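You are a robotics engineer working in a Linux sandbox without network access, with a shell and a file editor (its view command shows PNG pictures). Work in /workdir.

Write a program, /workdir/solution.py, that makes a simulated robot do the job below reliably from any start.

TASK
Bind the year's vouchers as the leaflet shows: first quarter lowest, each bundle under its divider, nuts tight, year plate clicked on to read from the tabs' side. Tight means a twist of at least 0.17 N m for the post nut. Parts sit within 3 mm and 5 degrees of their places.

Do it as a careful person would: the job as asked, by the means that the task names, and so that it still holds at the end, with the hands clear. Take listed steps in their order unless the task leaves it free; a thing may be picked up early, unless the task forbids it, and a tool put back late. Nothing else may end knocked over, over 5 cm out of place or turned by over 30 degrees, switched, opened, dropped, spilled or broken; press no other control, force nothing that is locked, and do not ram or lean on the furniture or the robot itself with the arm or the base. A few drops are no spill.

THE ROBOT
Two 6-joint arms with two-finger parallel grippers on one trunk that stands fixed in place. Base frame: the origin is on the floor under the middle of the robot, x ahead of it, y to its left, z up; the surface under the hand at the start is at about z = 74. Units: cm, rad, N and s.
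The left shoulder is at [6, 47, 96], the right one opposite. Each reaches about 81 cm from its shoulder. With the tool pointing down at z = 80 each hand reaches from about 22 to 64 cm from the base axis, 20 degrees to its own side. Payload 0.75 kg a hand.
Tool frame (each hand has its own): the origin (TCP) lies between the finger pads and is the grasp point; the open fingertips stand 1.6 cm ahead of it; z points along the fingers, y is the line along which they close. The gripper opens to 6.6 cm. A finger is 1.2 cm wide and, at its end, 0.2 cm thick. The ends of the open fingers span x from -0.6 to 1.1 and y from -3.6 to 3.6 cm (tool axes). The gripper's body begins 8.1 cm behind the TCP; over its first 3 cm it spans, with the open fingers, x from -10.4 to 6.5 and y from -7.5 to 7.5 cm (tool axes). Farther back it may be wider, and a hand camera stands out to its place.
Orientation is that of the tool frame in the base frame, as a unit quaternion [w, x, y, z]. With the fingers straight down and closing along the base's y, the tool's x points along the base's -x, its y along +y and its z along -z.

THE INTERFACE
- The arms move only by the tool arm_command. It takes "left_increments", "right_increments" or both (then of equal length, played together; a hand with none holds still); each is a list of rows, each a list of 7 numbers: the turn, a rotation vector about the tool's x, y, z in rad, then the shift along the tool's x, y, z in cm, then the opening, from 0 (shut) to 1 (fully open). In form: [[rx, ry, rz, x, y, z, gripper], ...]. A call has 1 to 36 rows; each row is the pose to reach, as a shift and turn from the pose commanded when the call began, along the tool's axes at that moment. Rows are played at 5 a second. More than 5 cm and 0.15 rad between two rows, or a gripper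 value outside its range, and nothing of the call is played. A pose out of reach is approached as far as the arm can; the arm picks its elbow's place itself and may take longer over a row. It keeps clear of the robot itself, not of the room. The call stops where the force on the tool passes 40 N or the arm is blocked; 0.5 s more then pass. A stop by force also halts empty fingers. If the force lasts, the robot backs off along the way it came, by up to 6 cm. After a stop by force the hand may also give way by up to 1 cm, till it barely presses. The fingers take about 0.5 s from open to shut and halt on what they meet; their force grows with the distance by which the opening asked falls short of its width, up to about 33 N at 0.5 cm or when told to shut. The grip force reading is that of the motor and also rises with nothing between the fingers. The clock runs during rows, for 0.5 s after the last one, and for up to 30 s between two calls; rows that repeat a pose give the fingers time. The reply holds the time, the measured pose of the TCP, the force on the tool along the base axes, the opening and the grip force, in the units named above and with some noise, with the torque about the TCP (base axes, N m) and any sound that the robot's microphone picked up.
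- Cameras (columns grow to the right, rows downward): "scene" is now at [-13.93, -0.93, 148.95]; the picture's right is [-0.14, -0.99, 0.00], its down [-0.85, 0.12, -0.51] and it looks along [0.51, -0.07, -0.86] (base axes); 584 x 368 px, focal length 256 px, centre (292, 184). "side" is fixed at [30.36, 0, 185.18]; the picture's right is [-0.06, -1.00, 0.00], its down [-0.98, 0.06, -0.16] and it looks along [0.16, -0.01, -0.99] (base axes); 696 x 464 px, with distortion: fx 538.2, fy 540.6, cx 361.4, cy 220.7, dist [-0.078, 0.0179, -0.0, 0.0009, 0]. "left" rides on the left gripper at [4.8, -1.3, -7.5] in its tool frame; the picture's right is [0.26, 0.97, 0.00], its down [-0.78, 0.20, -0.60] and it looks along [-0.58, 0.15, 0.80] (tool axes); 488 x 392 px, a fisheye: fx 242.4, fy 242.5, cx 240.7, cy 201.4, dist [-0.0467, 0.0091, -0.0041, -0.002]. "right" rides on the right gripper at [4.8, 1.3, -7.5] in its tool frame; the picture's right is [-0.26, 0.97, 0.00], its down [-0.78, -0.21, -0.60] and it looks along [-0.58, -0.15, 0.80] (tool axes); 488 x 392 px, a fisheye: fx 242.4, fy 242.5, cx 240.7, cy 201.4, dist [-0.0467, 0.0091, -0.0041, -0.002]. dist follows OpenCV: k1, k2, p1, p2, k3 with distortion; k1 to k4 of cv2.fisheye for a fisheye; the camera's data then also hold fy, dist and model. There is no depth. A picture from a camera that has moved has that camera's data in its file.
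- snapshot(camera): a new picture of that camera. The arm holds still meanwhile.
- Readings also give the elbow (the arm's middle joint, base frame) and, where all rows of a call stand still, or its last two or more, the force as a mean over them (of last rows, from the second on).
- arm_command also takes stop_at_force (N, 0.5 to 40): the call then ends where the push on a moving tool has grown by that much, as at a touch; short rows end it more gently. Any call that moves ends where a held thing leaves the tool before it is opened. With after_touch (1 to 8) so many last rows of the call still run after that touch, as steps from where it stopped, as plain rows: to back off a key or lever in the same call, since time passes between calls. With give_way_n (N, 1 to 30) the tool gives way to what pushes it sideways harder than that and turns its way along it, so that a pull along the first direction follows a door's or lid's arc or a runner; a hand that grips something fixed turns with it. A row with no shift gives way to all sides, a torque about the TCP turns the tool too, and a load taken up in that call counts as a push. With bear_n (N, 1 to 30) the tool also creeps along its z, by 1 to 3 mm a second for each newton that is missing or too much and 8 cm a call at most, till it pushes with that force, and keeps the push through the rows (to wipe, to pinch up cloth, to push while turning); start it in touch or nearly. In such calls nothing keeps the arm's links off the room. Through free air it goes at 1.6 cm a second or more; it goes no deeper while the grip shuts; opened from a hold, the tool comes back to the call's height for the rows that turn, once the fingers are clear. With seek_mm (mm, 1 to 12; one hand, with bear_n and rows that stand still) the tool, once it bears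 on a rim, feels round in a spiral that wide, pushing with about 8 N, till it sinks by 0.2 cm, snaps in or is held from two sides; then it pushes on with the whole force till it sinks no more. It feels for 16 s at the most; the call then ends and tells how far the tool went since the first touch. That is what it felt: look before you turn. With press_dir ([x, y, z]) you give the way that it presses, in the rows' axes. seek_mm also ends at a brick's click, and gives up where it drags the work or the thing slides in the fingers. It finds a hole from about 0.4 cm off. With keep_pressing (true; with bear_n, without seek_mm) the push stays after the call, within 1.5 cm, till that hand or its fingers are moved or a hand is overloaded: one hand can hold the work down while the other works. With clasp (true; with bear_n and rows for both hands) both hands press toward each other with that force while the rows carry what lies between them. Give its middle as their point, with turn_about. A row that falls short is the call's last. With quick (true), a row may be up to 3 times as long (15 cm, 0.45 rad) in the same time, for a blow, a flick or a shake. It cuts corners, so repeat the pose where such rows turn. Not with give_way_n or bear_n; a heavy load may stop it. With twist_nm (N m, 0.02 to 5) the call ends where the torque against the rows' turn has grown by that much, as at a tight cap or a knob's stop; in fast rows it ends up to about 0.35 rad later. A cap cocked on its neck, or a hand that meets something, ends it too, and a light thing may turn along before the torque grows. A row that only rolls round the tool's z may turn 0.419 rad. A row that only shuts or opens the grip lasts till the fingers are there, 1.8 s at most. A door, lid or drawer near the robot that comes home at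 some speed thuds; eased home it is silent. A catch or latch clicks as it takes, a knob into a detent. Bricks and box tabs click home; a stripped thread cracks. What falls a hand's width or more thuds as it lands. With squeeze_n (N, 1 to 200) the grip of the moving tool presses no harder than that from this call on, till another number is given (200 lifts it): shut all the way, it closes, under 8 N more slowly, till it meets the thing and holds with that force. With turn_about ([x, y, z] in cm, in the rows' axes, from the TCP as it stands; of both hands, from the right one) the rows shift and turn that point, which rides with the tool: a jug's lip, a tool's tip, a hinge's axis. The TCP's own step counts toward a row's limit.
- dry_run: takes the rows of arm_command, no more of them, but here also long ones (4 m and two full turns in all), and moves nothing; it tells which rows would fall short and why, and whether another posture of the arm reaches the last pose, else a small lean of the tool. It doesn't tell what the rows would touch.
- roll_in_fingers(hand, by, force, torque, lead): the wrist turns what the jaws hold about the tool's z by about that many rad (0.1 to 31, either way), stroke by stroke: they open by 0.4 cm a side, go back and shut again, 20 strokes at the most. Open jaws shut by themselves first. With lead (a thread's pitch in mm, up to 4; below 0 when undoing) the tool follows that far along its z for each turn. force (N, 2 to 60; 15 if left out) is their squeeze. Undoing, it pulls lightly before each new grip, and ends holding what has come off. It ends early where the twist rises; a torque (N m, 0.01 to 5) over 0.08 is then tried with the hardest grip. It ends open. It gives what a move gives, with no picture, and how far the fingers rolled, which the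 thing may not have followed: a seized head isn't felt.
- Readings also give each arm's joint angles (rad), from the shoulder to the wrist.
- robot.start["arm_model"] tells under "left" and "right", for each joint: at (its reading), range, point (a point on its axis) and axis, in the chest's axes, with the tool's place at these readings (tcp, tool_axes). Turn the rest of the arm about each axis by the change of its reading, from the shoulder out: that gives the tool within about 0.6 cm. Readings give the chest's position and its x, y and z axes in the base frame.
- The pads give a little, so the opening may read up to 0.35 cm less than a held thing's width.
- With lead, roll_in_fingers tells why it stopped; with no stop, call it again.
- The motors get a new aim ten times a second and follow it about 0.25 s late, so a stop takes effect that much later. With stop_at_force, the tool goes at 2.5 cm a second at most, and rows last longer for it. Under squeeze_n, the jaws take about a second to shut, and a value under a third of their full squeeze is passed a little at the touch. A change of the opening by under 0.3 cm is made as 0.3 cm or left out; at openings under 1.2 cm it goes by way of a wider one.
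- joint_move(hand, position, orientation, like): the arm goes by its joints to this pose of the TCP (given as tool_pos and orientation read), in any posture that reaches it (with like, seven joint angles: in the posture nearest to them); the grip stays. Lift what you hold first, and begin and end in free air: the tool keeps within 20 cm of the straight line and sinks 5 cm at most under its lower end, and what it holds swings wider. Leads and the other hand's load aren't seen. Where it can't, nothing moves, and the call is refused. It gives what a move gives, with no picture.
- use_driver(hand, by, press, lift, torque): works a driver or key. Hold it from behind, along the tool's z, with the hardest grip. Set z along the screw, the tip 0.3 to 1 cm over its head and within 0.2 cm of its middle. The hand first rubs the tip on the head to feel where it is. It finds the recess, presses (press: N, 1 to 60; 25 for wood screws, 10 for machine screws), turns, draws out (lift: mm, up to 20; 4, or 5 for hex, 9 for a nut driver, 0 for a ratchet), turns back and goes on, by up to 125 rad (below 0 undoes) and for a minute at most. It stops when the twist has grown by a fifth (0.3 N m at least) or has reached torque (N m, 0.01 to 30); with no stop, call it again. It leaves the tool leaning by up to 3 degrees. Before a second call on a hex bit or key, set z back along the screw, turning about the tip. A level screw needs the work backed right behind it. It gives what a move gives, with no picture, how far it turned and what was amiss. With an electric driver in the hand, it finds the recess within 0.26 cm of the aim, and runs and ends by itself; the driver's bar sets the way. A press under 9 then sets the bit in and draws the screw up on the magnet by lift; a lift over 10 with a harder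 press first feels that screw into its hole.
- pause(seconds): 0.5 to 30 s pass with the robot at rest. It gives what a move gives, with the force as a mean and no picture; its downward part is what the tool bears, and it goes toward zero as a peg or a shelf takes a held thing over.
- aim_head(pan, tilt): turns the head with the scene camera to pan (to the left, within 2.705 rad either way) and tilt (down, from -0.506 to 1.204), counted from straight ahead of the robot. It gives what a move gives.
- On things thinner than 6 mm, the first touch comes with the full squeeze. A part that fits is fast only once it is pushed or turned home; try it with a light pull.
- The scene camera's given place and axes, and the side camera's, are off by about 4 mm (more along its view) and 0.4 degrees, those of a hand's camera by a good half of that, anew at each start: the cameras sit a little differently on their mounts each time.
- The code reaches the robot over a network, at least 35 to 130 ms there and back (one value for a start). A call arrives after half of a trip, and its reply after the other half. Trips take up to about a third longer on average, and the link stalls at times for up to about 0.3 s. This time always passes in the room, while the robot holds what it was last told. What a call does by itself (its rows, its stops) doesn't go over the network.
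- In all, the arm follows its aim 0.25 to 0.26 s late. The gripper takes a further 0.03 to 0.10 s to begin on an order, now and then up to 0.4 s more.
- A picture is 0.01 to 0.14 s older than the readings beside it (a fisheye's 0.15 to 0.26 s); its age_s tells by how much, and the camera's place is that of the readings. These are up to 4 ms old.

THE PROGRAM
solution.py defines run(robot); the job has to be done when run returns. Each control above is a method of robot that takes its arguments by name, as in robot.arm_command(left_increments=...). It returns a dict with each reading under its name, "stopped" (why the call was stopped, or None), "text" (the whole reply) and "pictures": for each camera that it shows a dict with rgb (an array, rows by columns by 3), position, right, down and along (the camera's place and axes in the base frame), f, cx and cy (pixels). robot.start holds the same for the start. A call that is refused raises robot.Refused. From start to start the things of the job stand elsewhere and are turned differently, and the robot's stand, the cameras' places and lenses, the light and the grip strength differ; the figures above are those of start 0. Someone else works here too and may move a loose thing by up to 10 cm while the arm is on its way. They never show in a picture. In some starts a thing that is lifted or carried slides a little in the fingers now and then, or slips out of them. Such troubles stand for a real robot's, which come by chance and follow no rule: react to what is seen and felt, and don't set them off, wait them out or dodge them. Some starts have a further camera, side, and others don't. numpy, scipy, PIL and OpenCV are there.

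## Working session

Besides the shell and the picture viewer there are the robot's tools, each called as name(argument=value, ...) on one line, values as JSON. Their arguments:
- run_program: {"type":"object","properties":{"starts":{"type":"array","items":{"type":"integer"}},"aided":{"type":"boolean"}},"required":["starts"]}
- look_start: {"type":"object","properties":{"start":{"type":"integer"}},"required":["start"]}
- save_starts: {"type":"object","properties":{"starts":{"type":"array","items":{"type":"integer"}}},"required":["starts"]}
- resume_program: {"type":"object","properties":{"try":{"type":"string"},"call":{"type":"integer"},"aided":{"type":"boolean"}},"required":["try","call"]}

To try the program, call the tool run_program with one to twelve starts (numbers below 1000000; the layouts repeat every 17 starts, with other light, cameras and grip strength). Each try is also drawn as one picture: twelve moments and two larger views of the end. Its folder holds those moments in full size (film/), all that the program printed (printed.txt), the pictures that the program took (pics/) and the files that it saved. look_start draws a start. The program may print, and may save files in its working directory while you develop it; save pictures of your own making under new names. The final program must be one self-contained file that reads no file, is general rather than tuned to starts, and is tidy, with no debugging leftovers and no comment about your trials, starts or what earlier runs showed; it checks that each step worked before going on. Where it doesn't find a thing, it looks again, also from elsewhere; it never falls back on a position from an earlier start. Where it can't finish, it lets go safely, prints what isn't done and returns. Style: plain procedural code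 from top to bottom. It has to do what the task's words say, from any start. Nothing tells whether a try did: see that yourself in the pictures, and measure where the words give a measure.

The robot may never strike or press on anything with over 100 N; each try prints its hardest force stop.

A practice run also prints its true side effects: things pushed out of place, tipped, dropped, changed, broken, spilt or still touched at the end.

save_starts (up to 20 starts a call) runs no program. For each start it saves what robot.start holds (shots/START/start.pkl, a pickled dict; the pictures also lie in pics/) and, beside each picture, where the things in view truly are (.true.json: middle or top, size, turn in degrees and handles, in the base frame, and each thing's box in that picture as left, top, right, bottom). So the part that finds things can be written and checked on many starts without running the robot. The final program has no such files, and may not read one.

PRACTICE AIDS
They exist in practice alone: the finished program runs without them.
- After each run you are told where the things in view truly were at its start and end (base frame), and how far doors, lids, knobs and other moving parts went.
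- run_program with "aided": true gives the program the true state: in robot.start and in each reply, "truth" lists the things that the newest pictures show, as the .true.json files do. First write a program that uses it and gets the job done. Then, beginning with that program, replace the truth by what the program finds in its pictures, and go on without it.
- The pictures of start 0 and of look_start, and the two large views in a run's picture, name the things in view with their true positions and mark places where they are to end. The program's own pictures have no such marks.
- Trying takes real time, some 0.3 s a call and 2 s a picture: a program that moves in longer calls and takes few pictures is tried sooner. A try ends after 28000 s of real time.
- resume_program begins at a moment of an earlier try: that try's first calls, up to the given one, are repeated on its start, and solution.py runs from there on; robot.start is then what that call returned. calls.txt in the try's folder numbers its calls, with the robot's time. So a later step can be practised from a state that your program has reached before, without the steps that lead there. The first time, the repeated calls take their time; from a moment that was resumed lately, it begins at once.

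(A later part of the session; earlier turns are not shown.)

```bash
cd /workdir; cat src/50_plan.py src/60_handle.py
```

```text
# ---------------------------------------------------------------- planning

def hand_points(gap):
    """Points on the face of the gripper's body, on the camera and on the fingers."""
    points = [(x, y, -9.7) for x in np.linspace(-10.4, 6.5, 13) for y in np.linspace(-7.5, 7.5, 11) if abs(x) < 5 or abs(y) < 5]
    points += [(x, y, -9.0) for x in (4, 5, 6) for y in np.linspace(-2.4, 2.4, 5)]
    for back in np.arange(0, 9.7, 0.6):
        thick = np.interp(back, (0, 2.9, 3.0, 6.5), (0.23, 1.4, 2.3, 3.6))
        points += [(x, side * (gap / 2 + y), -back) for side in (1, -1) for y in (0, thick / 2, thick)
                   for x in np.linspace(TIP_FAR - 0.36 * back, TIP_NEAR + 0.22 * back, 2 + int(back / 1.5))]
    return np.array(points)


def gap_to_box(points, pose, low, high):
    """How far the points stay from a box that reaches from its pose down to the table."""
    local = apply(inv(pose), points)
    return np.c_[low - local[:, :2], local[:, :2] - high, local[:, 2]].max(1).min()


def gap_to_posts(points, back):
    return min(gap_to_box(points, back @ flat(*post, POST_HEIGHT), -0.7, 0.7) for post in POSTS)


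def room(points, ignore):
    """How far the points stay from the leaflet, the robot's stand, the card rests, the binder and the parts."""
    x, y, z = points.T
    gaps = [np.maximum(LEAFLET[0] - 2 + 0.2 * (z - TABLE) - x, np.abs(y - LEAFLET[1]) - LEAFLET_WIDTH / 2 - 1.5).min(),
            np.maximum(x - STAND_EDGE, z - STAND_TOP).min()]
    for name in set(PLACE) - set(ignore) - set(STACK):
        corners = corners_of(name)[:, :2]
        gaps.append(gap_to_box(points, PLACE[name], corners.min(0), corners.max(0)))
    if "rests" not in ignore:
        gaps += [gap_to_box(points, rest, -5, 5) for rest in RESTS]
    if "back" not in ignore:
        gaps += [gap_to_posts(points, PLACE["back"]), gap_to_box(points, PLACE["back"] @ flat(z=stack_height()), (-7.3, -4), (7.3, 3))]
    return min(gaps)


def footprint(name, margin):
    length, width, thick = SIZE[name]
    return np.array([(x, y, -thick) for x in np.linspace(-1, 1, int(length) + 4) * (length / 2 + margin * (0.6 if length > 5 else 1))
                     for y in np.linspace(-1, 1, int(width) + 4) * (width / 2 + margin)])


def free_room(name, pose, ignore=()):
    """How much room is left round a part, with space for the fingers, if it is put down there."""
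    return room(apply(raised(pose, -1), footprint(name, 2.2)), (name, *ignore))


def on_rest(name, pose):
    return pose[2, 3] - SIZE[name][2] > TABLE + 0.6


def grips(name, pose):
    """The ways to take a part: a cost, the hand's pose in the part's frame, and the width between the fingers."""
    length, width, thick = SIZE[name]
    depth = thick - 0.3 if "bundle" in name else {"back": 0.4, "cover": 0.6, "bar": 0.4, "plate": 0.6}.get(name, 0.7)
    depth = depth if on_rest(name, pose) else min(depth, thick + 0.05)
    offsets, yaws = (0,), (0, np.pi)
    if name in NUTS:
        depth, yaws = 0.9, np.arange(36) * np.pi / 18
    elif name == "plate":
        yaws = np.arange(4) * np.pi / 2
    elif "divider" in name:
        offsets = [x for x in (0, -1.1, 1.1, -2, 2, -5.9, 5.9) if abs(x - TAB_X[name.split()[0]]) > 2.7]
    else:
        offsets = (0, -1, 1, -2, 2) + (-3.5, 3.5) * ("bundle" in name) + (-5.9, 5.9) * (name == "cover")
    for lean in (0, 0.15, 0.3, 0.45, 0.6, 0.72):
        for yaw in yaws:
            across = abs(np.sin(yaw)) > 0.5 and name == "plate"
            for offset in offsets:
                middle = 0.0 if name in NUTS and lean == 0 else (TIP_NEAR + TIP_FAR) / 2
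                grip = flat(offset, 0, 0.48 * np.sin(lean) - depth, yaw) @ pointing_down(0, lean) @ flat(x=-middle)
                yield lean + 0.12 * abs(offset) + 0.2 * across, grip, length if across else width


def opening_for(width):
    return min(width + 1.8, FULL_OPENING)


def pickups(name, pose):
    """The grips with which a hand can take the part from this pose, the best first."""
    options, ignore = [], [name] + ["rests"] * int(on_rest(name, pose))
    for cost, grip, width in grips(name, pose):
        for hand in HANDS:
            if reachable(hand, pose @ grip, 0.4) and reachable(hand, raised(pose @ grip, 3.5), 0.4):
                points = apply(pose @ grip, hand_points(opening_for(width)))
                spare = min(room(points, ignore), gap_to_posts(points, pose) if name == "back" else 9)
                if spare > 0.05 and points[:, 2].min() > TABLE - 0.25:
                    twist = abs(joints_for(hand, pose @ grip)[5])
                    options.append((cost + max(0.6 - spare, 0) + 0.02 * twist, hand, grip, width))
    return [option[1:] for option in sorted(options, key=lambda option: option[0])]


def can_place(hand, grip, goal):
    return reachable(hand, goal @ grip, 0.5) and reachable(hand, at_height(goal @ grip, CLEAR), 0.5)


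def mounting_pose(name, hand, grip):
    """Where the part goes on the binder, turned to suit this grip if it may be."""
    yaws = np.arange(16) * np.pi / 8 if name in NUTS else (0, np.pi) if name == "bar" else (0,)
    return min([PLACE["back"] @ seat(name) @ flat(yaw=yaw) for yaw in yaws],
               key=lambda goal: abs(joints_for(hand, goal @ grip)[5]) - 9 * can_place(hand, grip, goal))


def can_mount(name, hand, grip):
    if np.arccos(-grip[2, 2]) > (0.05 if name in NUTS else 0.35 if name == "plate" else 0.65) or abs(grip[0, 3]) > 3.0:
        return False
    goal = mounting_pose(name, hand, grip)
    return can_place(hand, grip, goal) and (name not in LAYERS or gap_to_posts(apply(goal @ grip, hand_points(FULL_OPENING)), PLACE["back"]) > 0.3)


def staging_place(name, hand, grip, suits=lambda hand, grip: True):
    """A free place where this hand can put the part down so that a grip that suits can take it again."""
    thick, places = SIZE[name][2], []
    if resting_height(name) > REST + thick - 0.1:
        places += [(rest[0, 3] - 99, raised(rest, thick) @ flat(yaw=yaw), ["rests"]) for rest in RESTS for yaw in (0, np.pi)]
    if "divider" not in name:
        for x in range(26, 58, 3):
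            for y in range(-54, 55, 3):
                outward = np.array([x, y]) - SHOULDER[hand][:2]
                if 34 < norm(outward) < 58:
                    cost = norm(np.array([x, y]) - PLACE[name][:2, 3]) + 3 * max(norm(outward) - 54, 0)
                    yaw = np.arctan2(outward[1], outward[0]) - yaw_of(grip @ pointing_down())
                    places += [(cost + 5 * abs(twist), flat(x, y, TABLE + thick, yaw + twist), []) for twist in (0, -0.6, 0.6)]
    tried = 0
    for _, goal, ignore in sorted(places, key=lambda place: place[0]):
        if free_room(name, goal, ignore) > (-1.0 if ignore else 0.5) and can_place(hand, grip, goal):
            if room(apply(goal @ grip, hand_points(FULL_OPENING)), [name, *ignore]) > 0.3 and (tried := tried + 1) < 40:
                if any(suits(*option[:2]) for option in pickups(name, goal)):
                    return goal
    return None


def pressing_pose(name, hand, spot):
    """The most upright pose in which the shut fingertips bear on this spot of a part's top, or None."""
    for lean in (0.3, 0.45, 0.6, 0.75):
        press = spot @ pointing_down(0, lean) @ flat(x=-TIP_NEAR)
        points = apply(press, hand_points(0))
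        if reachable(hand, raised(press, 2), 0.3) and min(room(points, [name]), gap_to_posts(points, PLACE["back"])) > 0.2:
            return press
    return None


def drags(name, suits):
    """Ways to pull a part nearer with the fingertips, the best first: the hand, its first and last pose, the shift."""
    pose, options = PLACE[name], []
    needed = min(room(apply(pose, footprint(name, 0)), [name]), 0.3) - 0.05
    for hand in HANDS:
        outward = pose[:2, 3] - SHOULDER[hand][:2]
        spots = [flat(*apply(pose, (x, 0, 0)), np.arctan2(outward[1], outward[0]))
                 for x in (0, -1, 1, -2.5, 2.5, -4.5, 4.5) if abs(x) < SIZE[name][0] / 2 - 1]
        spot = next((spot for spot in spots if pressing_pose(name, hand, spot) is not None), None)
        for slant in () if spot is None else (0, -0.3, 0.3, -0.6, 0.6, -0.9, 0.9):
            spare, gain = 1.0, 0
            for distance in np.arange(1.5, 16, 1.5):
                shift = flat(*(-distance * turn(2, slant) @ spot[:3, 0]))
                spare, end = min(spare, room(apply(shift @ pose, footprint(name, 0)), [name])), pressing_pose(name, hand, shift @ spot)
                if spare < needed or end is None:
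                    break
                cost = 60 - 25 * gain - distance * np.cos(slant) * (1 if gain < 2 else -1) - 4 * spare
                options.append((cost, hand, pressing_pose(name, hand, spot), end, shift))
                if gain == 2:
                    break
                ways = pickups(name, shift @ pose)
                gain = bool(ways) + any(suits(*option[:2]) for option in ways)
    return [option[1:] for option in sorted(options, key=lambda option: option[0])]


def binder_places():
    """Places for the binder that both hands reach pointing down, the best first, each with what lies in the way."""
    places = []
    for x in np.arange(26.5, 37, 1.5):
        for y in np.arange(-9, 8, 1.5):
            for slant in (0, -0.25, 0.25):
                pose = flat(x, y, TABLE + 0.4, np.pi / 2 + slant)
                if all(reachable(hand, flat(x, y + 2 * shift, 87) @ pointing_down(), 0.5) for hand in HANDS for shift in (-1, 1)):
                    if free_room("back", pose, PLACE) >= 0.2:
                        blockers = [name for name in PLACE if name != "back" and free_room("back", pose, set(PLACE) - {name}) < 0.2]
                        cost = len(blockers) + 0.01 * np.hypot(x - 29, y + 1) + 0.3 * abs(slant) - 0.1 * min(free_room("back", pose, blockers), 2)
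                        places.append((cost, pose, blockers))
    return [place[1:] for place in sorted(places, key=lambda place: place[0])]


def viewpoint(hand, name, hover, points, rank):
    """A pose near the hover from which the camera sees these points past the fingers and the held part.

    Each higher rank gives another one, well away from those before it.
    """
    arm = ARM[hand]
    view = field_of_view(hand, arm["lens"])
    hide(view, hull_mask(view, inv(arm["mount"]) @ arm["held"], corners_of(name)))
    margin = cv2.distanceTransform(np.pad(view["open"][1:-1, 1:-1], 1).astype(np.uint8), cv2.DIST_L2, 3)
    shifts = np.array([(x, y, z) for x in np.arange(-14, 14.1) for y in np.arange(-14, 14.1) for z in (2, 3.5, 5, 7)])
    camera = hover @ arm["mount"]
    rays = points - camera[:3, 3] - shifts[:, None]
    spare = sample(margin, project(view, rays @ camera[:3, :3])).min(1)
    costs = norm(shifts, axis=1) + 6 * (norm(rays[..., :2], axis=2) / -rays[..., 2]).max(1) + 2 * np.maximum(18 - spare, 0)
    chosen = []
    for shift in shifts[np.argsort(costs)]:
        if all(norm(shift - other) > 4 for other in chosen) and reachable(hand, flat(*shift) @ hover, 0.8):
            chosen.append(shift)
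            if len(chosen) > rank:
                break
    if not chosen:
        raise Trouble("the binder is out of reach")
    return flat(*chosen[-1]) @ hover

# ---------------------------------------------------------------- taking and putting down

def squeeze_for(name):
    return 10 if "divider" in name else 25


def holds(hand):
    return "held" in ARM[hand] and abs(ARM[hand]["gap"] - ARM[hand]["held gap"]) < 0.4


def check_hold(view, name):
    """Notes how the picture shows the part to sit in the fingers, and hides it in the picture."""
    arm = ARM[view["hand"]]
    if not holds(view["hand"]):
        raise Trouble(f"the {name} has left the fingers")
    expected = inv(arm["mount"]) @ arm["held"]
    slips = [flat(), flat(z=0.4), frame(turn(1, 0.2)), frame(turn(1, -0.2)), flat(x=0.6), flat(x=-0.6)]
    for guess in [inv(arm["mount"]) @ slip @ arm["held"] for slip in slips]:
        if name in NUTS:
            nut = fit_nut(view, guess, (0.03, 0.03, 0.001, 1, 1, 0.1))
            pose = nut["pose"] if nut["found"] > 0.5 else None
        elif name == "plate":
            pose, likeness = fit_plate(view, guess, (0.03, 0.1, 0.1, 1, 1, 0.1))
            pose = pose if likeness > 0.65 else None
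        else:
            sighting = fit_part(view, name, guess, slack=(0.01, 0.2, 0.2, 2, 1, 1) if name == "bar" else LOOSE)
            pose = sighting and sighting["pose"]
        if pose is not None:
            arm["held"] = arm["mount"] @ pose
            hide(view, hull_mask(view, pose, corners_of(name)))
            return apart(expected, pose)
    raise Trouble(f"the {name} does not sit in the fingers as it should")


def confirm_place(hand, name):
    """Looks at a part once more. False if it isn't where it was thought to be."""
    last, pose = PLACE[name], sight(look(hand), name)
    if pose is None:
        locate(name)
        return False
    PLACE[name] = pose
    return apart(last, pose)[0] < 1.2 and (apart(last, pose)[1] < 0.15 or name in NUTS)


def take(hand, name, grip, width):
    """Takes a part up, after two looks at it. False if it has to be planned anew."""
    use(hand)
    travel(hand, at_height(PLACE[name] @ grip, CLEAR))
    set_grip(hand, FULL_OPENING)
    if not confirm_place(hand, name):
        return False
    follow(hand, line(true_pose(hand), raised(PLACE[name] @ grip, 3.0), 1.5))
    if not confirm_place(hand, name):
        return False
    goal = PLACE[name] @ grip
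    if opening_for(width) < FULL_OPENING:
        set_grip(hand, opening_for(width))
    settle(hand, raised(goal, 0.6 - grip[2, 3]))
    lower(hand, goal)
    gap = set_grip(hand, 0, squeeze_for(name))
    if not width - 0.6 < gap < width + 0.3:
        set_grip(hand, opening_for(width))
        raise Trouble(f"the fingers missed the {name}")
    ARM[hand].update({"held": inv(true_pose(hand)) @ PLACE[name], "held gap": gap})
    forget_mark(name)
    rise(hand)
    return True


def let_go(hand):
    set_grip(hand, opening_for(ARM[hand]["gap"]))
    ARM[hand].pop("held", None)
    rise(hand)


def put_down(hand, name, goal):
    arm = ARM[hand]
    travel(hand, at_height(goal @ inv(arm["held"]), CLEAR))
    try:
        check_hold(look(hand), name)
    except Trouble:
        if not holds(hand):
            raise
    pose = goal @ inv(arm["held"])
    pose = at_height(pose, max(pose[2, 3], TABLE + 0.1))
    follow(hand, line(true_pose(hand), raised(pose, 2.5), 1.5))
    settle(hand, raised(pose, 0.8), 0.25)
    lower(hand, pose)
    let_go(hand)
    PLACE[name] = goal


def bear_down(hand, path, force, **options):
    """Moves along these poses while pressing straight down."""
    down = true_pose(hand)[:3, :3].T @ (0, 0, -1)
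    reply = follow(hand, path, bear_n=force, press_dir=down.tolist(), **options)
    lose_aim(hand)
    return reply


def drag(name, hand, start, end, shift):
    """Pulls a part over the table with the fingertips on its top."""
    use(hand)
    travel(hand, at_height(start, CLEAR))
    set_grip(hand, FULL_OPENING)
    planned = PLACE[name]
    if not confirm_place(hand, name):
        return
    start, end = (flat(*(PLACE[name] - planned)[:3, 3]) @ pose for pose in (start, end))
    set_grip(hand, 0, 10)
    follow(hand, line(true_pose(hand), raised(start, 3), 1.5))
    settle(hand, raised(start, 0.5), 0.25)
    forget_mark(name)
    lift = true_pose(hand)[2, 3] - start[2, 3]
    bear_down(hand, [raised(pose, lift) for pose in [start] * 7 + line(start, end, 0.65)], 3)
    PLACE[name] = shift @ PLACE[name]
    rise(hand)
    set_grip(hand, FULL_OPENING)
    confirm_place(hand, name)


def fetch(name, suits):
    """Gets a part into a hand, in a grip that suits, if need be by way of a handier place. Returns the hand."""
    if name not in PLACE:
        locate(name, "cover" if name == "bar" else None)
    blind = []
    for _ in range(12):
        last = PLACE[name]
        options = [(hand, grip, width) for hand, grip, width in pickups(name, last)
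                   if not any(hand == other and apart(last @ grip, pose)[1] < 0.2 and apart(last, where)[0] < 1 for other, pose, where in blind)]
        choice = next(((option, None) for option in options if suits(*option[:2])), None)
        choice = choice or next(((option, place) for option in options[:4]
                                 if (place := staging_place(name, *option[:2], suits)) is not None), None)
        if choice is None:
            if not (ways := drags(name, suits)):
                break
            drag(name, *ways[0])
            continue
        (hand, grip, width), place = choice
        if not take(hand, name, grip, width):
            blind.append((hand, last @ grip, last))
        elif place is None:
            return hand
        else:
            put_down(hand, name, place)
    raise Trouble(f"the {name} can't be taken")
```

```bash
cd /workdir; cat src/70_mount.py src/75_finish.py src/80_run.py
```

```text
# ---------------------------------------------------------------- putting a part on the binder

def set_out_binder(name):
    """Moves the binder's back to where both hands reach it pointing down."""
    goal, blockers = binder_places()[0]
    hand = fetch("back", lambda hand, grip: can_place(hand, grip, goal))
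    put_down(hand, "back", goal)
    if not confirm_place(hand, "back"):
        raise Trouble("the binder is not where it was put")


def pegs_for(name):
    """The tips of the posts, or the ends of the stud, that a part goes over, in the back's frame."""
    if name == "plate":
        return np.array([(x, STUD_Y, seat("cover")[2, 3] + STUD_HEIGHT) for x, _ in holes_of(name)])
    return np.array([(*post, POST_HEIGHT) for post in ([POSTS[NUTS.index(name)]] if name in NUTS else POSTS)])


def hover_over_pegs(hand, name):
    """The hand's pose with the held part just over its pegs."""
    goal = mounting_pose(name, hand, inv(ARM[hand]["held"]))
    return at_height(goal, PLACE["back"][2, 3] + pegs_for(name)[0, 2] + SIZE[name][2] + 0.3) @ inv(ARM[hand]["held"])


def holes_from_pegs(hand, name):
    """How far the held part's holes lie beside their pegs, and how deep the pegs reach into them."""
    holes = apply(inv(PLACE["back"]) @ true_pose(hand) @ ARM[hand]["held"], [(*hole, -SIZE[name][2]) for hole in holes_of(name)])
    offsets = holes[:, None] - pegs_for(name)
    return norm(offsets[..., :2], axis=2).min(1).max(), -offsets[..., 2].max() - GIVE * max(ARM[hand]["force"][2], 0)


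def find_pegs(view, name):
    """The back's pose, measured on the pegs for this part. None if the picture doesn't show them."""
    if name != "plate":
        return find_posts(view, levelled(PLACE["back"]), pegs_for(name)[:, :2], stack_height())
    cover = find_stud(view, PLACE["back"] @ seat("cover"))
    return None if cover is None else cover @ inv(seat("cover"))


def aim_at_pegs(hand, name, rank):
    """Measures the pegs and the held part in one picture, and brings the part just over the pegs."""
    points = [(x, y, z) for x, y, top in pegs_for(name) for z in np.linspace(min(max(stack_height(), 3), top - 0.5), top, 4)]
    for rank in range(rank, rank + 4):
        travel(hand, viewpoint(hand, name, hover_over_pegs(hand, name), apply(PLACE["back"], points), rank))
        view = look(hand)
        check_hold(view, name)
        back = find_pegs(view, name)
        note('pegs', name, rank, np.array(DBG), None if back is None else to_vector(inv(PLACE['back']) @ back)[2:] * [57, 10, 10, 10])
        if back is not None:
            PLACE["back"] = back
            break
        if (back := sight(view, "back")) is not None:
            PLACE["back"] = back
    else:
        raise Trouble(f"the place for the {name} can't be made out")
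    follow(hand, line(true_pose(hand), raised(hover_over_pegs(hand, name), 2), 1.5))
    for _ in range(3):
        settle(hand, hover_over_pegs(hand, name), 0.07)
        slip, twist = check_hold(look(hand), name)
        note('hover', slip, twist, holes_from_pegs(hand, name)[0])
        if holes_from_pegs(hand, name)[0] < 0.11 and twist < 0.03:
            return


def goes_over_posts(hand, name):
    """Feels down from the hover. True if the holes sink well below the tips, without a push."""
    steps, enough = ((0.8, 0.3), 0.3) if name in NUTS else ((1.3, 0.6), 0.55)
    for step in steps:
        follow(hand, line(true_pose(hand), raised(true_pose(hand), -step), 0.4))
        slip, twist = check_hold(look(hand), name)
        depth = holes_from_pegs(hand, name)[1]
        note('in', slip, twist, ARM[hand]['force'], depth)
        if depth > enough or ARM[hand]["force"][2] > 8 or slip + 3 * twist > 0.25:
            break
    return depth > enough


def thread(name):
    """Fetches a layer or a nut and gets it over the tips of its posts. Returns the hand that holds it."""
    hand = fetch(name, lambda hand, grip: can_mount(name, hand, grip))
    for attempt in range(5):
        aim_at_pegs(hand, name, attempt % 3)
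        if goes_over_posts(hand, name):
            return hand
        rise(hand)
    raise Trouble(f"the {name} does not go over the posts")


def is_seated(view, name):
    """Whether the picture shows the layer in its place on the binder, whose place is then noted anew."""
    goal = PLACE["back"] @ seat(name)
    pose = sight_flat(view, name, goal, goal[:2, 3], 4)
    note('seated', name, None if pose is None else to_vector(inv(goal) @ pose) * [57, 57, 57, 10, 10, 10])
    if pose is None or tilt_of(pose) > 0.05 or abs(pose[2, 3] - goal[2, 3]) > 0.35 or apart(goal, pose)[0] > 2.5:
        return False
    if name != "bar":
        PLACE["back"] = levelled(pose @ inv(seat(name)), PLACE["back"][2, 3])
    return name == "bar" or apart(goal, pose)[1] < 0.4


def add_layer(name):
    """Lowers a layer over the posts and lets it go on the stack."""
    hand = thread(name)
    arm = ARM[hand]
    end = mounting_pose(name, hand, inv(arm["held"])) @ inv(arm["held"])
    lower(hand, at_height(end, max(end[2, 3], PLACE["back"][2, 3] + stack_height() + 0.15)))
    note('down', arm['force'], to_vector(inv(end) @ true_pose(hand)) * [57, 57, 57, 10, 10, 10])
    let_go(hand)
    set_grip(hand, FULL_OPENING)
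    if not is_seated(look(hand), name):
        raise Trouble(f"the {name} is not seen on the stack")


# ---------------------------------------------------------------- the nuts and the plate

def spin(hand, angle, **options):
    """Turns the wrist quickly. Returns the reply."""
    aim, count = ARM[hand]["aim"], int(abs(angle) / 0.4) + 1
    return play(hand, [aim + np.eye(6)[5] * angle * (i + 1) / count for i in range(count)], **options)


def follow_binder(view, name):
    """Notes where the picture shows the binder, which may have turned about this nut's post. Returns that angle."""
    post, camera = PLACE["back"] @ seat(name), camera_pose(view)
    fits = [fit(view, inv(camera) @ post @ flat(yaw=yaw) @ inv(seat(name)) @ seat("cover"), outline("cover"),
                (14, 10, 10, 6, 4, 3, 2.5, 1.5), (0.002, 0.002, 0.2, 1, 1, 0.03)) for yaw in (0, -0.15, -0.3, -0.45)]
    best = max(fits, key=lambda one: one["found"] * one["seen"])
    DBG[:] = [best["found"], best["seen"]]
    if best["found"] > 0.65 and best["seen"] > 0.4:
        PLACE["back"] = levelled(camera @ best["pose"] @ inv(seat("cover")), PLACE["back"][2, 3])
    return yaw_of(inv(post) @ PLACE["back"])


def nut_on_post(view, name):
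    """How far the picture shows the nut to stand over the bar, or None if it isn't on its post."""
    goal, camera = PLACE["back"] @ seat(name), camera_pose(view)
    shifts = [(0, 0)] + [0.35 * turn(2, angle)[:2, 0] for angle in np.arange(6) * np.pi / 3]
    fits = [fit_nut(view, inv(camera) @ goal @ flat(*shift, height), (0.002, 0.002, 0.001, 1, 1, 0.5)) for shift in shifts for height in (0.1, 0.6)]
    best = max(fits, key=lambda one: one["found"])
    offset = (camera @ best["pose"] - goal)[:3, 3]
    DBG[:] = [best["found"], best["seen"], *offset]
    if best["found"] < 0.55 or norm(offset[:2]) > 1.0 or not -0.4 < offset[2] < 1.1:
        return None
    PLACE["back"] = flat(*offset[:2]) @ PLACE["back"]
    PLACE[name] = raised(PLACE["back"] @ seat(name), offset[2])
    return offset[2]


def over_bar(hand):
    """How high the fingertips are over the clamp bar."""
    return true_pose(hand)[2, 3] + 0.7 * GIVE * max(ARM[hand]["force"][2], 0) - PLACE["back"][2, 3] - stack_height()


def grip_nut(hand, name, wrist, inset):
    """Lifts the fingers off the nut, turns the wrist back to this angle, looks, and grips the nut anew.

    The inset is how far the nut lies from the wrist's axis toward the middle of the pads.
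    """
    set_grip(hand, 4.6)
    ARM[hand].pop("held", None)
    follow(hand, line(true_pose(hand), raised(true_pose(hand), 2.7 - over_bar(hand)), 1.0))
    spin(hand, wrist - ARM[hand]["joints"][5])
    view = look(hand)
    follow_binder(view, name)
    if (height := nut_on_post(view, name)) is None:
        raise Trouble(f"the {name} is not seen on its post")
    goal = flat(*PLACE[name][:3, 3], yaw_of(true_pose(hand) @ pointing_down())) @ pointing_down() @ flat(-inset, 0, 0.9 + min(height, 0))
    settle(hand, goal, 0.16)
    note('grip', np.array(DBG), to_vector(inv(goal) @ true_pose(hand))[3:] * 10, over_bar(hand))
    if abs(set_grip(hand, 0, 200) - SIZE[name][0]) > 0.35:
        raise Trouble(f"the fingers missed the {name}")
    return height


def run_down(hand, name):
    """Spins a nut down its post till it bears on the bar. Returns the twist that the wrist reads at idle."""
    idle = []
    for _ in range(14):
        height = grip_nut(hand, name, -2.7, 0.08)
        if height < 0.3 and len(idle) > 8:
            break
        reply = spin(hand, 5.4, bear_n=5, twist_nm=0.11)
        lose_aim(hand)
        note('fast', reply[hand + "_torque"][2], bool(reply["stopped"]), ARM[hand]['force'], over_bar(hand))
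        if reply["stopped"] and height < 0.35:
            break
        idle += [] if reply["stopped"] else [reply[hand + "_torque"][2]]
    else:
        raise Trouble(f"the {name} does not run down its post")
    return np.median(idle) if len(idle) > 2 else 0.04


def tighten(hand, name, idle):
    """Turns a nut on in small steps till it is tight, pressing just so hard that the binder doesn't turn along."""
    press, reached = 5, 0.0
    for _ in range(5):
        grip_nut(hand, name, -2.0, 0.27)
        twists = [0.0, 0.0]
        for _ in range(10):
            nut, start = PLACE["back"] @ seat(name), true_pose(hand)
            path = [nut @ flat(yaw=-0.1 * step) @ inv(nut) @ start for step in (1, 2, 3, 4)]
            reply = follow(hand, path, rest=3, bear_n=press)
            twists.append(reply[hand + "_torque"][2] - idle)
            lose_aim(hand)
            angle = follow_binder(look(hand), name)
            note('slow', press, twists[-1], ARM[hand]['force'], over_bar(hand), ARM[hand]['gap'], angle, np.array(DBG), [l for l in txt(reply) if 'allow' not in l], TRUTH.get('back', {}).get('yaw'), [t[2] for t in nuts_truth(_LOG[-1]['reply']) if t[0] == 'post n' and norm(np.array(t[1]) - nut[:3, 3]) < 3])
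            if over_bar(hand) < 0.1 or ARM[hand]["gap"] < 2.22:
                break
            reached = max(reached, np.mean(twists[-2:]))
            if reached > 1.35 * TIGHT:
                return
            if angle < -0.07:
                press = min(press + 3, 14)
                break
        if reached > 1.15 * TIGHT and max(twists) < reached + 0.02:
            return
    if reached < 1.1 * TIGHT:
        raise Trouble(f"the {name} does not come tight")


def hand_over(name):
    """Brings the nearer hand over a part's place on the binder, open and pointing down. Returns the hand."""
    place = (PLACE["back"] @ seat(name))[:2, 3]
    hand = min(HANDS, key=lambda hand: norm(place - SHOULDER[hand][:2]))
    use(hand)
    set_grip(hand, FULL_OPENING)
    travel(hand, overlook(hand, place, CLEAR + 1))
    return hand


def add_nut(name):
    """Sets a nut on its post, unless it is there, and screws it tight."""
    hand = hand_over(name) if on_binder(name) else thread(name)
    tighten(hand, name, run_down(hand, name))
    let_go(hand)


def set_on_stud(name):
    """Fetches the plate, feels its socket onto the stud and lets it go there."""
    hand = fetch(name, lambda hand, grip: can_mount(name, hand, grip))
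    for attempt in range(4):
        aim_at_pegs(hand, name, attempt % 3)
        set_grip(hand, 0, 200)
        follow(hand, line(true_pose(hand), raised(true_pose(hand), -0.5), 0.2))
        reply = bear_down(hand, [true_pose(hand)] * 3, 12, seek_mm=4)
        check_hold(look(hand), name)
        note('seek', txt(reply)[1:], ARM[hand]['force'], *holes_from_pegs(hand, name), tr('plate'))
        if holes_from_pegs(hand, name)[1] > 0.08 or snapped():
            PLACE[name] = PLACE["back"] @ seat(name)
            return let_go(hand)
        rise(hand)
    raise Trouble(f"the {name} does not go onto the stud")


def snapped():
    return any("snap" in sound or "click" in sound for sound in HEARD)


def plate_in_place(hand, name):
    """Looks at the plate on the cover. Its pose, if it lies on the stud and reads from the tabs' side."""
    view, goal = look(hand), PLACE["back"] @ seat(name)
    pose = find_plate(view, goal[:2, 3], 3, goal[2, 3] + 0.1)
    note('plate', None if pose is None else to_vector(inv(goal) @ pose)[2:] * [57, 10, 10, 10], tr('plate'))
    if pose is None or apart(goal, pose)[0] > 1.0 or apart(goal, pose)[1] > 0.15:
        raise Trouble(f"the {name} is not seen on the stud")
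    return pose


def add_plate(name):
    """Sets the plate on the stud, unless it is there, and presses it with the shut fingertips till it snaps."""
    if not on_binder(name):
        HEARD.clear()
        set_on_stud(name)
    hand = hand_over(name)
    plate = plate_in_place(hand, name)
    if not snapped():
        press = min([plate @ pointing_down(yaw) @ flat(x=-(TIP_NEAR + TIP_FAR) / 2) for yaw in np.arange(4) * np.pi / 2],
                    key=lambda pose: abs(joints_for(hand, pose)[5]))
        travel(hand, at_height(press, CLEAR))
        set_grip(hand, 0, 10)
        settle(hand, raised(press, 0.7), 0.12)
        for force in (8, 14, 20, 26, 30):
            if not snapped():
                bear_down(hand, [true_pose(hand)] * 8, force)
                note('press', force, HEARD, ARM[hand]['force'], tr('plate'))
        rise(hand)
        set_grip(hand, FULL_OPENING)
        plate_in_place(hand, name)
    if not snapped():
        raise Trouble(f"the {name} does not snap on")


# ---------------------------------------------------------------- the whole job

def free_hands(name):
    """Puts down what a hand still holds, opens the fingers and lifts them clear."""
    for hand in HANDS:
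        arm = ARM[hand]
        if "held" in arm:
            PLACE[name] = levelled(true_pose(hand) @ arm["held"], resting_height(name))
            if holds(hand):
                rise(hand)
            if holds(hand) and (place := staging_place(name, hand, inv(arm["held"]))) is not None:
                put_down(hand, name, place)
        set_grip(hand, max(opening_for(arm["gap"]), 3))
        arm.pop("held", None)
        rise(hand)


def recover(name):
    """Clears up after a step that failed, and finds the binder and the part again. True if the part is in its place."""
    free_hands(name)
    if name != "back":
        view = look(hand_over(name))
        if name in LAYERS and is_seated(view, name):
            return True
        if name in NUTS:
            follow_binder(view, name)
            if nut_on_post(view, name) is not None:
                return False
        elif (back := sight(view, "back")) is not None and apart(back, PLACE["back"])[0] > 1:
            locate("back")
    locate(name)
    return False


def carry_out(step, name):
    """Does a step for a part, clearing up and trying again when it fails."""
    failure = None
    for _ in range(7):
        try:
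            if not (failure and recover(name)):
                step(name)
            return
        except Trouble as trouble:
            note('RECOVER', trouble)
            failure = trouble
    raise failure


def leave(name):
    """Lets go of what is held, and takes the hands clear of the work."""
    for tidy_up, what in ((free_hands, name), (free_hands, name), (park, "left"), (park, "right")):
        try:
            tidy_up(what)
        except (Trouble, ROBOT.Refused) as trouble:
            print(f"While clearing up: {trouble}")


def run(robot):
    wake(robot)
    steps = [(set_out_binder, "back"), *((add_layer, name) for name in LAYERS), *((add_nut, name) for name in NUTS), (add_plate, "plate")]
    name = "back"
    try:
        survey()
        checkpoint('survey')
        for step, name in steps:
            carry_out(step, name)
            STACK.extend([name] * (name != "back"))
            note('DONE', name, tr(name), tr('back'))
            checkpoint(name)
        print("The vouchers are bound: all layers are on, both nuts are tight and the plate has snapped on.")
    except Exception as trouble:
        note(_tb.format_exc())
        print(f"Stopped: {trouble}. Not done: {', '.join(part for _, part in steps[1:] if part not in STACK)}.")
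    leave(name)
```

```bash
cd /workdir; cat dev/logger.py dev/full.py build.py dev/nt.sh dev/rp.py dev/sh.py dev/ed.py; cat dev/exp16.py; ls dev runs; nproc
```

```text
import pickle as _pk, time as _tm, traceback as _tb, copy as _cp
_NAME={'binder back':'back','binder cover':'cover','clamp bar':'bar','post nut':'nut','year plate':'plate',**{c+' voucher bundle':c+' bundle' for c in COLOURS},**{o+' quarter divider':c+' divider' for o,c in zip(('first','second','third','fourth'),COLOURS)}}
_LOG=[];_NOTE=open('notes.txt','w');_T0=_tm.time();_N=[0];TRUTH={}
np.set_printoptions(precision=2,suppress=True,linewidth=200)
def note(*a):
    print('[%d]'%_N[0],*[round(float(x),3) if isinstance(x,(float,np.floating)) else x for x in a],file=_NOTE,flush=True)
def short(T): return np.r_[T[:3,3],np.degrees([yaw_of(T),tilt_of(T)])]
class Proxy:
    def __init__(s,r): s.r=r;s.start=r.start;s.Refused=r.Refused
    def __getattr__(s,n):
        f=getattr(s.r,n)
        def g(**k):
            try: rep=f(**k)
            except s.r.Refused as e:
                note('REFUSED',n,str(e)[:300]);raise
            _N[0]+=1
            e={'n':_N[0],'real':_tm.time()-_T0,'call':n,'args':k,'reply':{a:b for a,b in rep.items() if a!='pictures'},'where':[f.name for f in _tb.extract_stack()[:-1]][-6:]}
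            if n=='snapshot':
                p=dict(rep['pictures'][k['camera']]);p['rgb']=cv2.imencode('.png',p['rgb'])[1];e['pic']=p
                e['state']=_pk.dumps(({h:{k:v for k,v in a.items() if k!='lens'} for h,a in ARM.items()},PLACE,STACK))
                for t in rep.get('truth',[]): TRUTH[_NAME.get(t['name'],t['name'])]=t
            if rep.get('stopped'): note('STOPPED',n,rep['stopped'])
            _LOG.append(e);return rep
        return g
def checkpoint(label):
    _pk.dump((_N[0],ARM,PLACE,STACK,MARKS,RESTS,LEAFLET),open('ck_%s.pkl'%label.replace(' ','_'),'wb'));note('CHECKPOINT',label,'t=%d'%(_tm.time()-_T0))
def restore(path):
    n,a,p,s,m,r,l=_pk.load(open(path,'rb'));LEAFLET[:]=l;_N[0]=n;ARM.update(a);PLACE.update(p);STACK[:]=s;MARKS[:]=m;RESTS[:]=r
def resume(robot,run,label):
    global ROBOT
    ROBOT=robot;restore('/workdir/runs/%s/ck_%s.pkl'%(run,label))
def txt(r): return [l for l in r['text'].split('\n') if not l.startswith(('left_','right_','chest','head','time'))]
def nuts_truth(r): return [(t['name'][:6],t['centre'],t['yaw'],t['tilt']) for t in r.get('truth',[]) if 'nut' in t['name'] or 'back' in t['name'] or 'plate' in t['name']]
def logged(body,robot):
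    try: body(Proxy(robot))
    except Exception: note(_tb.format_exc());print(_tb.format_exc()[-120:])
    note('END t=%d cpu=%d'%(_tm.time()-_T0,_tm.process_time()))
    _pk.dump(_LOG,open('log.pkl','wb'))
def tr(n):
    t=TRUTH.get(n);return t and (t['centre'],t['yaw'],t['tilt'])
def _wrap(fn,show):
    f=globals()[fn]
    def g(*a,**k):
        try: r=f(*a,**k)
        except Trouble as e: note(fn,'TROUBLE',e);raise
        note(fn,*show(r,*a));return r
    globals()[fn]=g
_wrap('take',lambda r,h,n,g,w:(h,n,'lean %.2f off %.1f'%(np.arccos(-g[2,2]),g[0,3]),r,ARM[h]['gap'],short(PLACE[n])))
_wrap('put_down',lambda r,h,n,g:(h,n,short(g)))
_wrap('drag',lambda r,n,h,a,b,s:(h,n,s[:2,3],short(PLACE[n])))
_wrap('locate',lambda r,n,*a:(n,short(PLACE[n])))
_run=run
def run(robot): logged(_run,robot)
import glob,sys
extra=sys.argv[1:]
src=''.join(open(f).read() for f in sorted(glob.glob('/workdir/src/[0-9]*.py')))
open('/workdir/dev/lib.py','w').write(src)
if extra!=['lib']:
    open('/workdir/solution.py','w').write(src.rstrip()+'\n'+''.join('\n\n'+open(f).read() for f in extra))
#!/bin/bash
# nt.sh pattern [from-call]
for d in /workdir/runs/$1; do echo "== $(basename $d)"; grep '^\[' $d/notes.txt | awk -v a=${2:-0} '{n=substr($1,2)+0; if(n>=a)print}' | grep -v "${3:-XXXX}" | sed 's/np.float64//g; s/  */ /g; s/\[ /[/g; s/the right arm was stopped: //; s/the left arm was stopped: //; s/; the commanded pose is now the measured one//' | cut -c1-150; done
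from t1 import *
import glob
def loadlog(pat):
    d=sorted(glob.glob('/workdir/runs/'+pat))[-1]
    return pickle.load(open(d+'/log.pkl','rb'))
class Rep:
    def snapshot(s,camera): return {'pictures':{camera:s.p}}
def at(L,n):
    e=next(e for e in L if e['n']==n and 'pic' in e)
    a,p,s=pickle.loads(e['state'])[:3];ARM.update(a);PLACE.clear();PLACE.update(p);STACK[:]=s
    R=Rep();R.p=dict(e['pic']);R.p['rgb']=cv2.imdecode(R.p['rgb'],1);lib.ROBOT=R
    v=look(e['args']['camera']);v['truth']={NAME.get(t['name'],t['name']):t for t in e['reply'].get('truth',[])};v['n']=n
    return v
def pics(L): return [(e['n'],e['where'][-4:-1]) for e in L if 'pic' in e]
def show(v,sc=1): 
    im=np.ascontiguousarray((255*(v['rgb']/255)**.7).astype(np.uint8)[::-1,::-1]);im=cv2.resize(im,None,fx=sc,fy=sc,interpolation=cv2.INTER_AREA if sc<1 else cv2.INTER_CUBIC)
    cv2.putText(im,str(v['n']),(3,14),0,.5,(255,255,0),1);return im
from rp import *
ims=[]
for a in sys.argv[2:]:
    pat,ns=a.split(':');L=loadlog(pat)
    for n in ns.split(','): ims.append(show(at(L,int(n)),float(sys.argv[1])))
sv('a',ims,min(len(ims),int(3.3/float(sys.argv[1]))))
def sub(f,a,b):
    s=open('/workdir/src/'+f).read();assert s.count(a)>=1,(f,a);open('/workdir/src/'+f,'w').write(s.replace(a,b))
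def cut(f,a,b,new):
    s=open('/workdir/src/'+f).read();i=s.index(a);j=len(s) if b is None else s.index(b,i);open('/workdir/src/'+f,'w').write(s[:i]+new+s[j:])
def tnow(n):
    r=_LOG[-1]['reply'];return [(t['centre'],t['yaw'],t['tilt']) for t in r.get('truth',[]) if _NAME.get(t['name'])==n.replace('first ','').replace('second ','')]
def shots(name,point):
    for hand in HANDS:
        if norm(point-SHOULDER[hand][:2])<64:
            use(hand);set_grip(hand,6.6);travel(hand,overlook(hand,point,88));look(hand);note('shot',name,tnow(name),tnow('back'))
def body(robot):
    wake(robot);survey();rng=np.random.default_rng(int(PLACE['back'][0,3]*100));checkpoint('survey')
    carry_out(set_out_binder,'back')
    easy=[n for n in LAYERS if 'bundle' in n and any(can_mount(n,*o[:2]) for o in pickups(n,PLACE[n]))]
    mode=int(rng.integers(2))
    plan=[('drop','red divider'),('add',easy[0]),('drop','green divider'),('add',easy[1]),('drop','blue divider'),('drop',easy[-1]),('drop','cover'),('drop','bar')]
    if mode: plan=[('drop',easy[0]),('add',easy[1]),('drop','blue divider'),('drop',easy[-1]),('drop','cover')]
    plan+=[('air','first nut'),('air','second nut'),('air','plate')]
    for what,name in plan:
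        try:
            if name in STACK: continue
            if name in LAYERS: LAYERS.remove(name);LAYERS.insert(len(STACK),name)
            if what=='add': add_layer(name);STACK.append(name);continue
            if what=='drop':
                hand=fetch(name,lambda h,g:can_mount(name,h,g))
                a=rng.uniform(0,6.28);g=flat(.4*np.cos(a),.4*np.sin(a),rng.uniform(.1,1.5))@hover_over_pegs(hand,name)
                travel(hand,at_height(g,CLEAR));settle(hand,g,.25);point=PLACE['back'][:2,3]+[3,0]
            else:
                hand=fetch(name,lambda h,g:True);point=true_pose(hand)[:2,3]
            set_grip(hand,6.6);ARM[hand].pop('held');rise(hand)
            shots(name,point);PLACE.pop(name);checkpoint(name)
        except Trouble as e:
            note('TROUBLE',e)
            for h in HANDS: set_grip(h,6.6);ARM[h].pop('held',None);rise(h)
def run(robot): logged(body,robot)
dev:
a1.py
a10.py
a11.py
a12.py
a2.py
a3.py
a4.py
a5.py
a6.py
a7.py
a8.py
a9.py
b1.py
b2.py
b3.py
b4.py
b5.py
c1.py
c2.py
c3.py
c4.py
cal.py
cal006.pkl
cal2.py
cal3.py
cr.py
data.py
ed.py
exp1.py
exp10.py
exp11.py
exp12.py
exp13.py
exp14.py
exp15.py
exp16.py
exp2.py
exp3.py
exp4.py
exp5.py
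exp6.py
exp7.py
exp8.py
exp9.py
fing.py
fit.py
fits.pkl
full.py
geo.py
h1.py
inhand.py
kin.py
layouts.py
ld.py
lf.py
lg.py
lib.py
logger.py
m1.py
m2.py
mont.py
n1.py
nt.sh
p1.py
p2.py
q1.py
q2.py
q3.py
r1.py
r2.py
r3.py
rp.py
s1.py
sh.py
slips.py
t1.py
t2.py
t3.py
t4.py
t5.py
t6.py
vis.py
x_base.py

runs:
002_start1
003_start0
004_start0
005_start0
005_start17
006_start0
006_start18
006_start36
006_start54
006_start72
006_start90
007_start12
007_start2
007_start9
008_start2
009_start2
010_start2
011_start2
011_start9
012_start2
013_start16
013_start2
013_start9
014_start16
014_start2
014_start9
015_start9
016_start9
017_start9
018_start9
019_start9
020_start9
021_start9
022_start9
023_start9
024_start9
025_start9
026_start9
027_start13
027_start22
027_start34
028_start13
029_start3
029_start6
029_start9
2
```

```bash
cd /workdir/dev; cat slips.py | head -40; grep -h "left the\|leaves\|STOPPED\|RECOVER" ../runs/01[1-4]*/notes.txt ../runs/027*/notes.txt | cut -c1-170 | head -40
```

```text
# per carry: how the true part pose sits in the hand at each picture
from rp import *
for run in sys.argv[1:]:
  L=loadlog(run);print('==',run);last=None;t=0;line=[]
  for e in L:
    r=e['reply'];t=r.get('time',t)
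    if 'left the tool' in (r.get('stopped') or ''):
        h='left' if 'left hand' in r['stopped'] else 'right'
        print('  LEFT n%d t%.0f'%(e['n'],t),r['stopped'][:20],e['where'][-5:-2],np.array(r[h+'_tool_pos']),r.get('heard'))
    elif r.get('heard'): print('  heard n%d'%e['n'],r['heard'])
    if 'pic' in e and e['args']['camera']!='scene':
        a,p,s=pickle.loads(e['state'])[:3];h=e['args']['camera']
        if 'held' in a[h]:
            H=a[h]['held']
            if last is not None and last[0]==h and abs(last[2]-a[h]['held gap'])<1e-9 and e['n']-last[3]<25:
                d=to_vector(H@inv(last[1]))
                if apart(H,last[1])[0]>.15 or apart(H,last[1])[1]>.05: print('  slid before n%d t%.0f gap %.2f'%(last[3],last[4],last[2]),(H-last[1])[:3,3],np.degrees(d[:3]).round(0))
            last=(h,H,a[h]['held gap'],e['n'],t)
        else: last=None
[170] STOPPED arm_command stopped in row 6 (right hand): the held thing left the tool; the commanded pose is now the measured one
<run_path>.Trouble: the right arm was stopped: stopped in row 6 (right hand): the held thing left the tool; the commanded pose is now the measured one
[46] STOPPED arm_command stopped in row 7 (right hand): the held thing left the tool; the commanded pose is now the measured one
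[46] take TROUBLE the right arm was stopped: stopped in row 7 (right hand): the held thing left the tool; the commanded pose is now the measured one
<run_path>.Trouble: the right arm was stopped: stopped in row 7 (right hand): the held thing left the tool; the commanded pose is now the measured one
[72] STOPPED arm_command stopped in row 5 (right hand): the held thing left the tool; the commanded pose is now the measured one
[72] take TROUBLE the right arm was stopped: stopped in row 5 (right hand): the held thing left the tool; the commanded pose is now the measured one
<run_path>.Trouble: the right arm was stopped: stopped in row 5 (right hand): the held thing left the tool; the commanded pose is now the measured one
[135] RECOVER the red bundle can't be taken
[140] RECOVER the red bundle can't be taken
[145] RECOVER the red bundle can't be taken
[150] RECOVER the red bundle can't be taken
[155] RECOVER the red bundle can't be taken
[160] RECOVER the red bundle can't be taken
[116] STOPPED arm_command stopped in row 10 (left hand): the held thing left the tool; the commanded pose is now the measured one
[116] RECOVER the left arm was stopped: stopped in row 10 (left hand): the held thing left the tool; the commanded pose is now the measured one
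[121] put_down TROUBLE the red divider has left the fingers
<run_path>.Trouble: the left arm was stopped: stopped in row 10 (left hand): the held thing left the tool; the commanded pose is now the measured one
    raise Trouble(f"the {name} has left the fingers")
<run_path>.Trouble: the red divider has left the fingers
[214] RECOVER the fingers missed the yellow divider
[516] RECOVER the bar does not sit in the fingers as it should
[504] STOPPED arm_command stopped in row 13 (right hand): the torque grew by the amount asked; the commanded pose is now the measured one
[710] STOPPED arm_command stopped in row 3 (right hand): the torque grew by the amount asked; the commanded pose is now the measured one
[774] STOPPED arm_command stopped in row 5 (right hand): it sank and bears again, or is held from two sides; the commanded pose is now the measured one
[774] RECOVER the right arm was stopped: stopped in row 5 (right hand): it sank and bears again, or is held from two sides; the commanded pose is now the measured one
[781] STOPPED arm_command stopped in row 8 (right hand): the force on the tool passed its limit at 42 N (the readings are from after the stop); the commanded pose is now 
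[781] RECOVER the right arm was stopped: stopped in row 8 (right hand): the force on the tool passed its limit at 42 N (the readings are from after the stop); the command
[789] STOPPED arm_command stopped in row 2 (right hand): the force on the tool passed its limit at 59 N (the readings are from after the stop); the commanded pose is now 
[789] RECOVER the right arm was stopped: stopped in row 2 (right hand): the force on the tool passed its limit at 59 N (the readings are from after the stop); the command
[796] STOPPED arm_command stopped in row 8 (right hand): the force on the tool passed its limit at 45 N (the readings are from after the stop); the commanded pose is now 
[796] RECOVER the right arm was stopped: stopped in row 8 (right hand): the force on the tool passed its limit at 45 N (the readings are from after the stop); the command
[804] STOPPED arm_command stopped in row 2 (right hand): the force on the tool passed its limit at 54 N (the readings are from after the stop); the commanded pose is now 
[804] RECOVER the right arm was stopped: stopped in row 2 (right hand): the force on the tool passed its limit at 54 N (the readings are from after the stop); the command
[812] STOPPED arm_command stopped in row 3 (right hand): the force on the tool passed its limit at 58 N (the readings are from after the stop); the commanded pose is now 
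[812] RECOVER the right arm was stopped: stopped in row 3 (right hand): the force on the tool passed its limit at 58 N (the readings are from after the stop); the command
[819] STOPPED arm_command stopped in row 8 (right hand): the force on the tool passed its limit at 44 N (the readings are from after the stop); the commanded pose is now 
[819] RECOVER the right arm was stopped: stopped in row 8 (right hand): the force on the tool passed its limit at 44 N (the readings are from after the stop); the command
[826] STOPPED arm_command stopped in row 8 (right hand): the force on the tool passed its limit at 46 N (the readings are from after the stop); the commanded pose is now 
[833] STOPPED arm_command stopped in row 8 (right hand): the force on the tool passed its limit at 46 N (the readings are from after the stop); the commanded pose is now 
```

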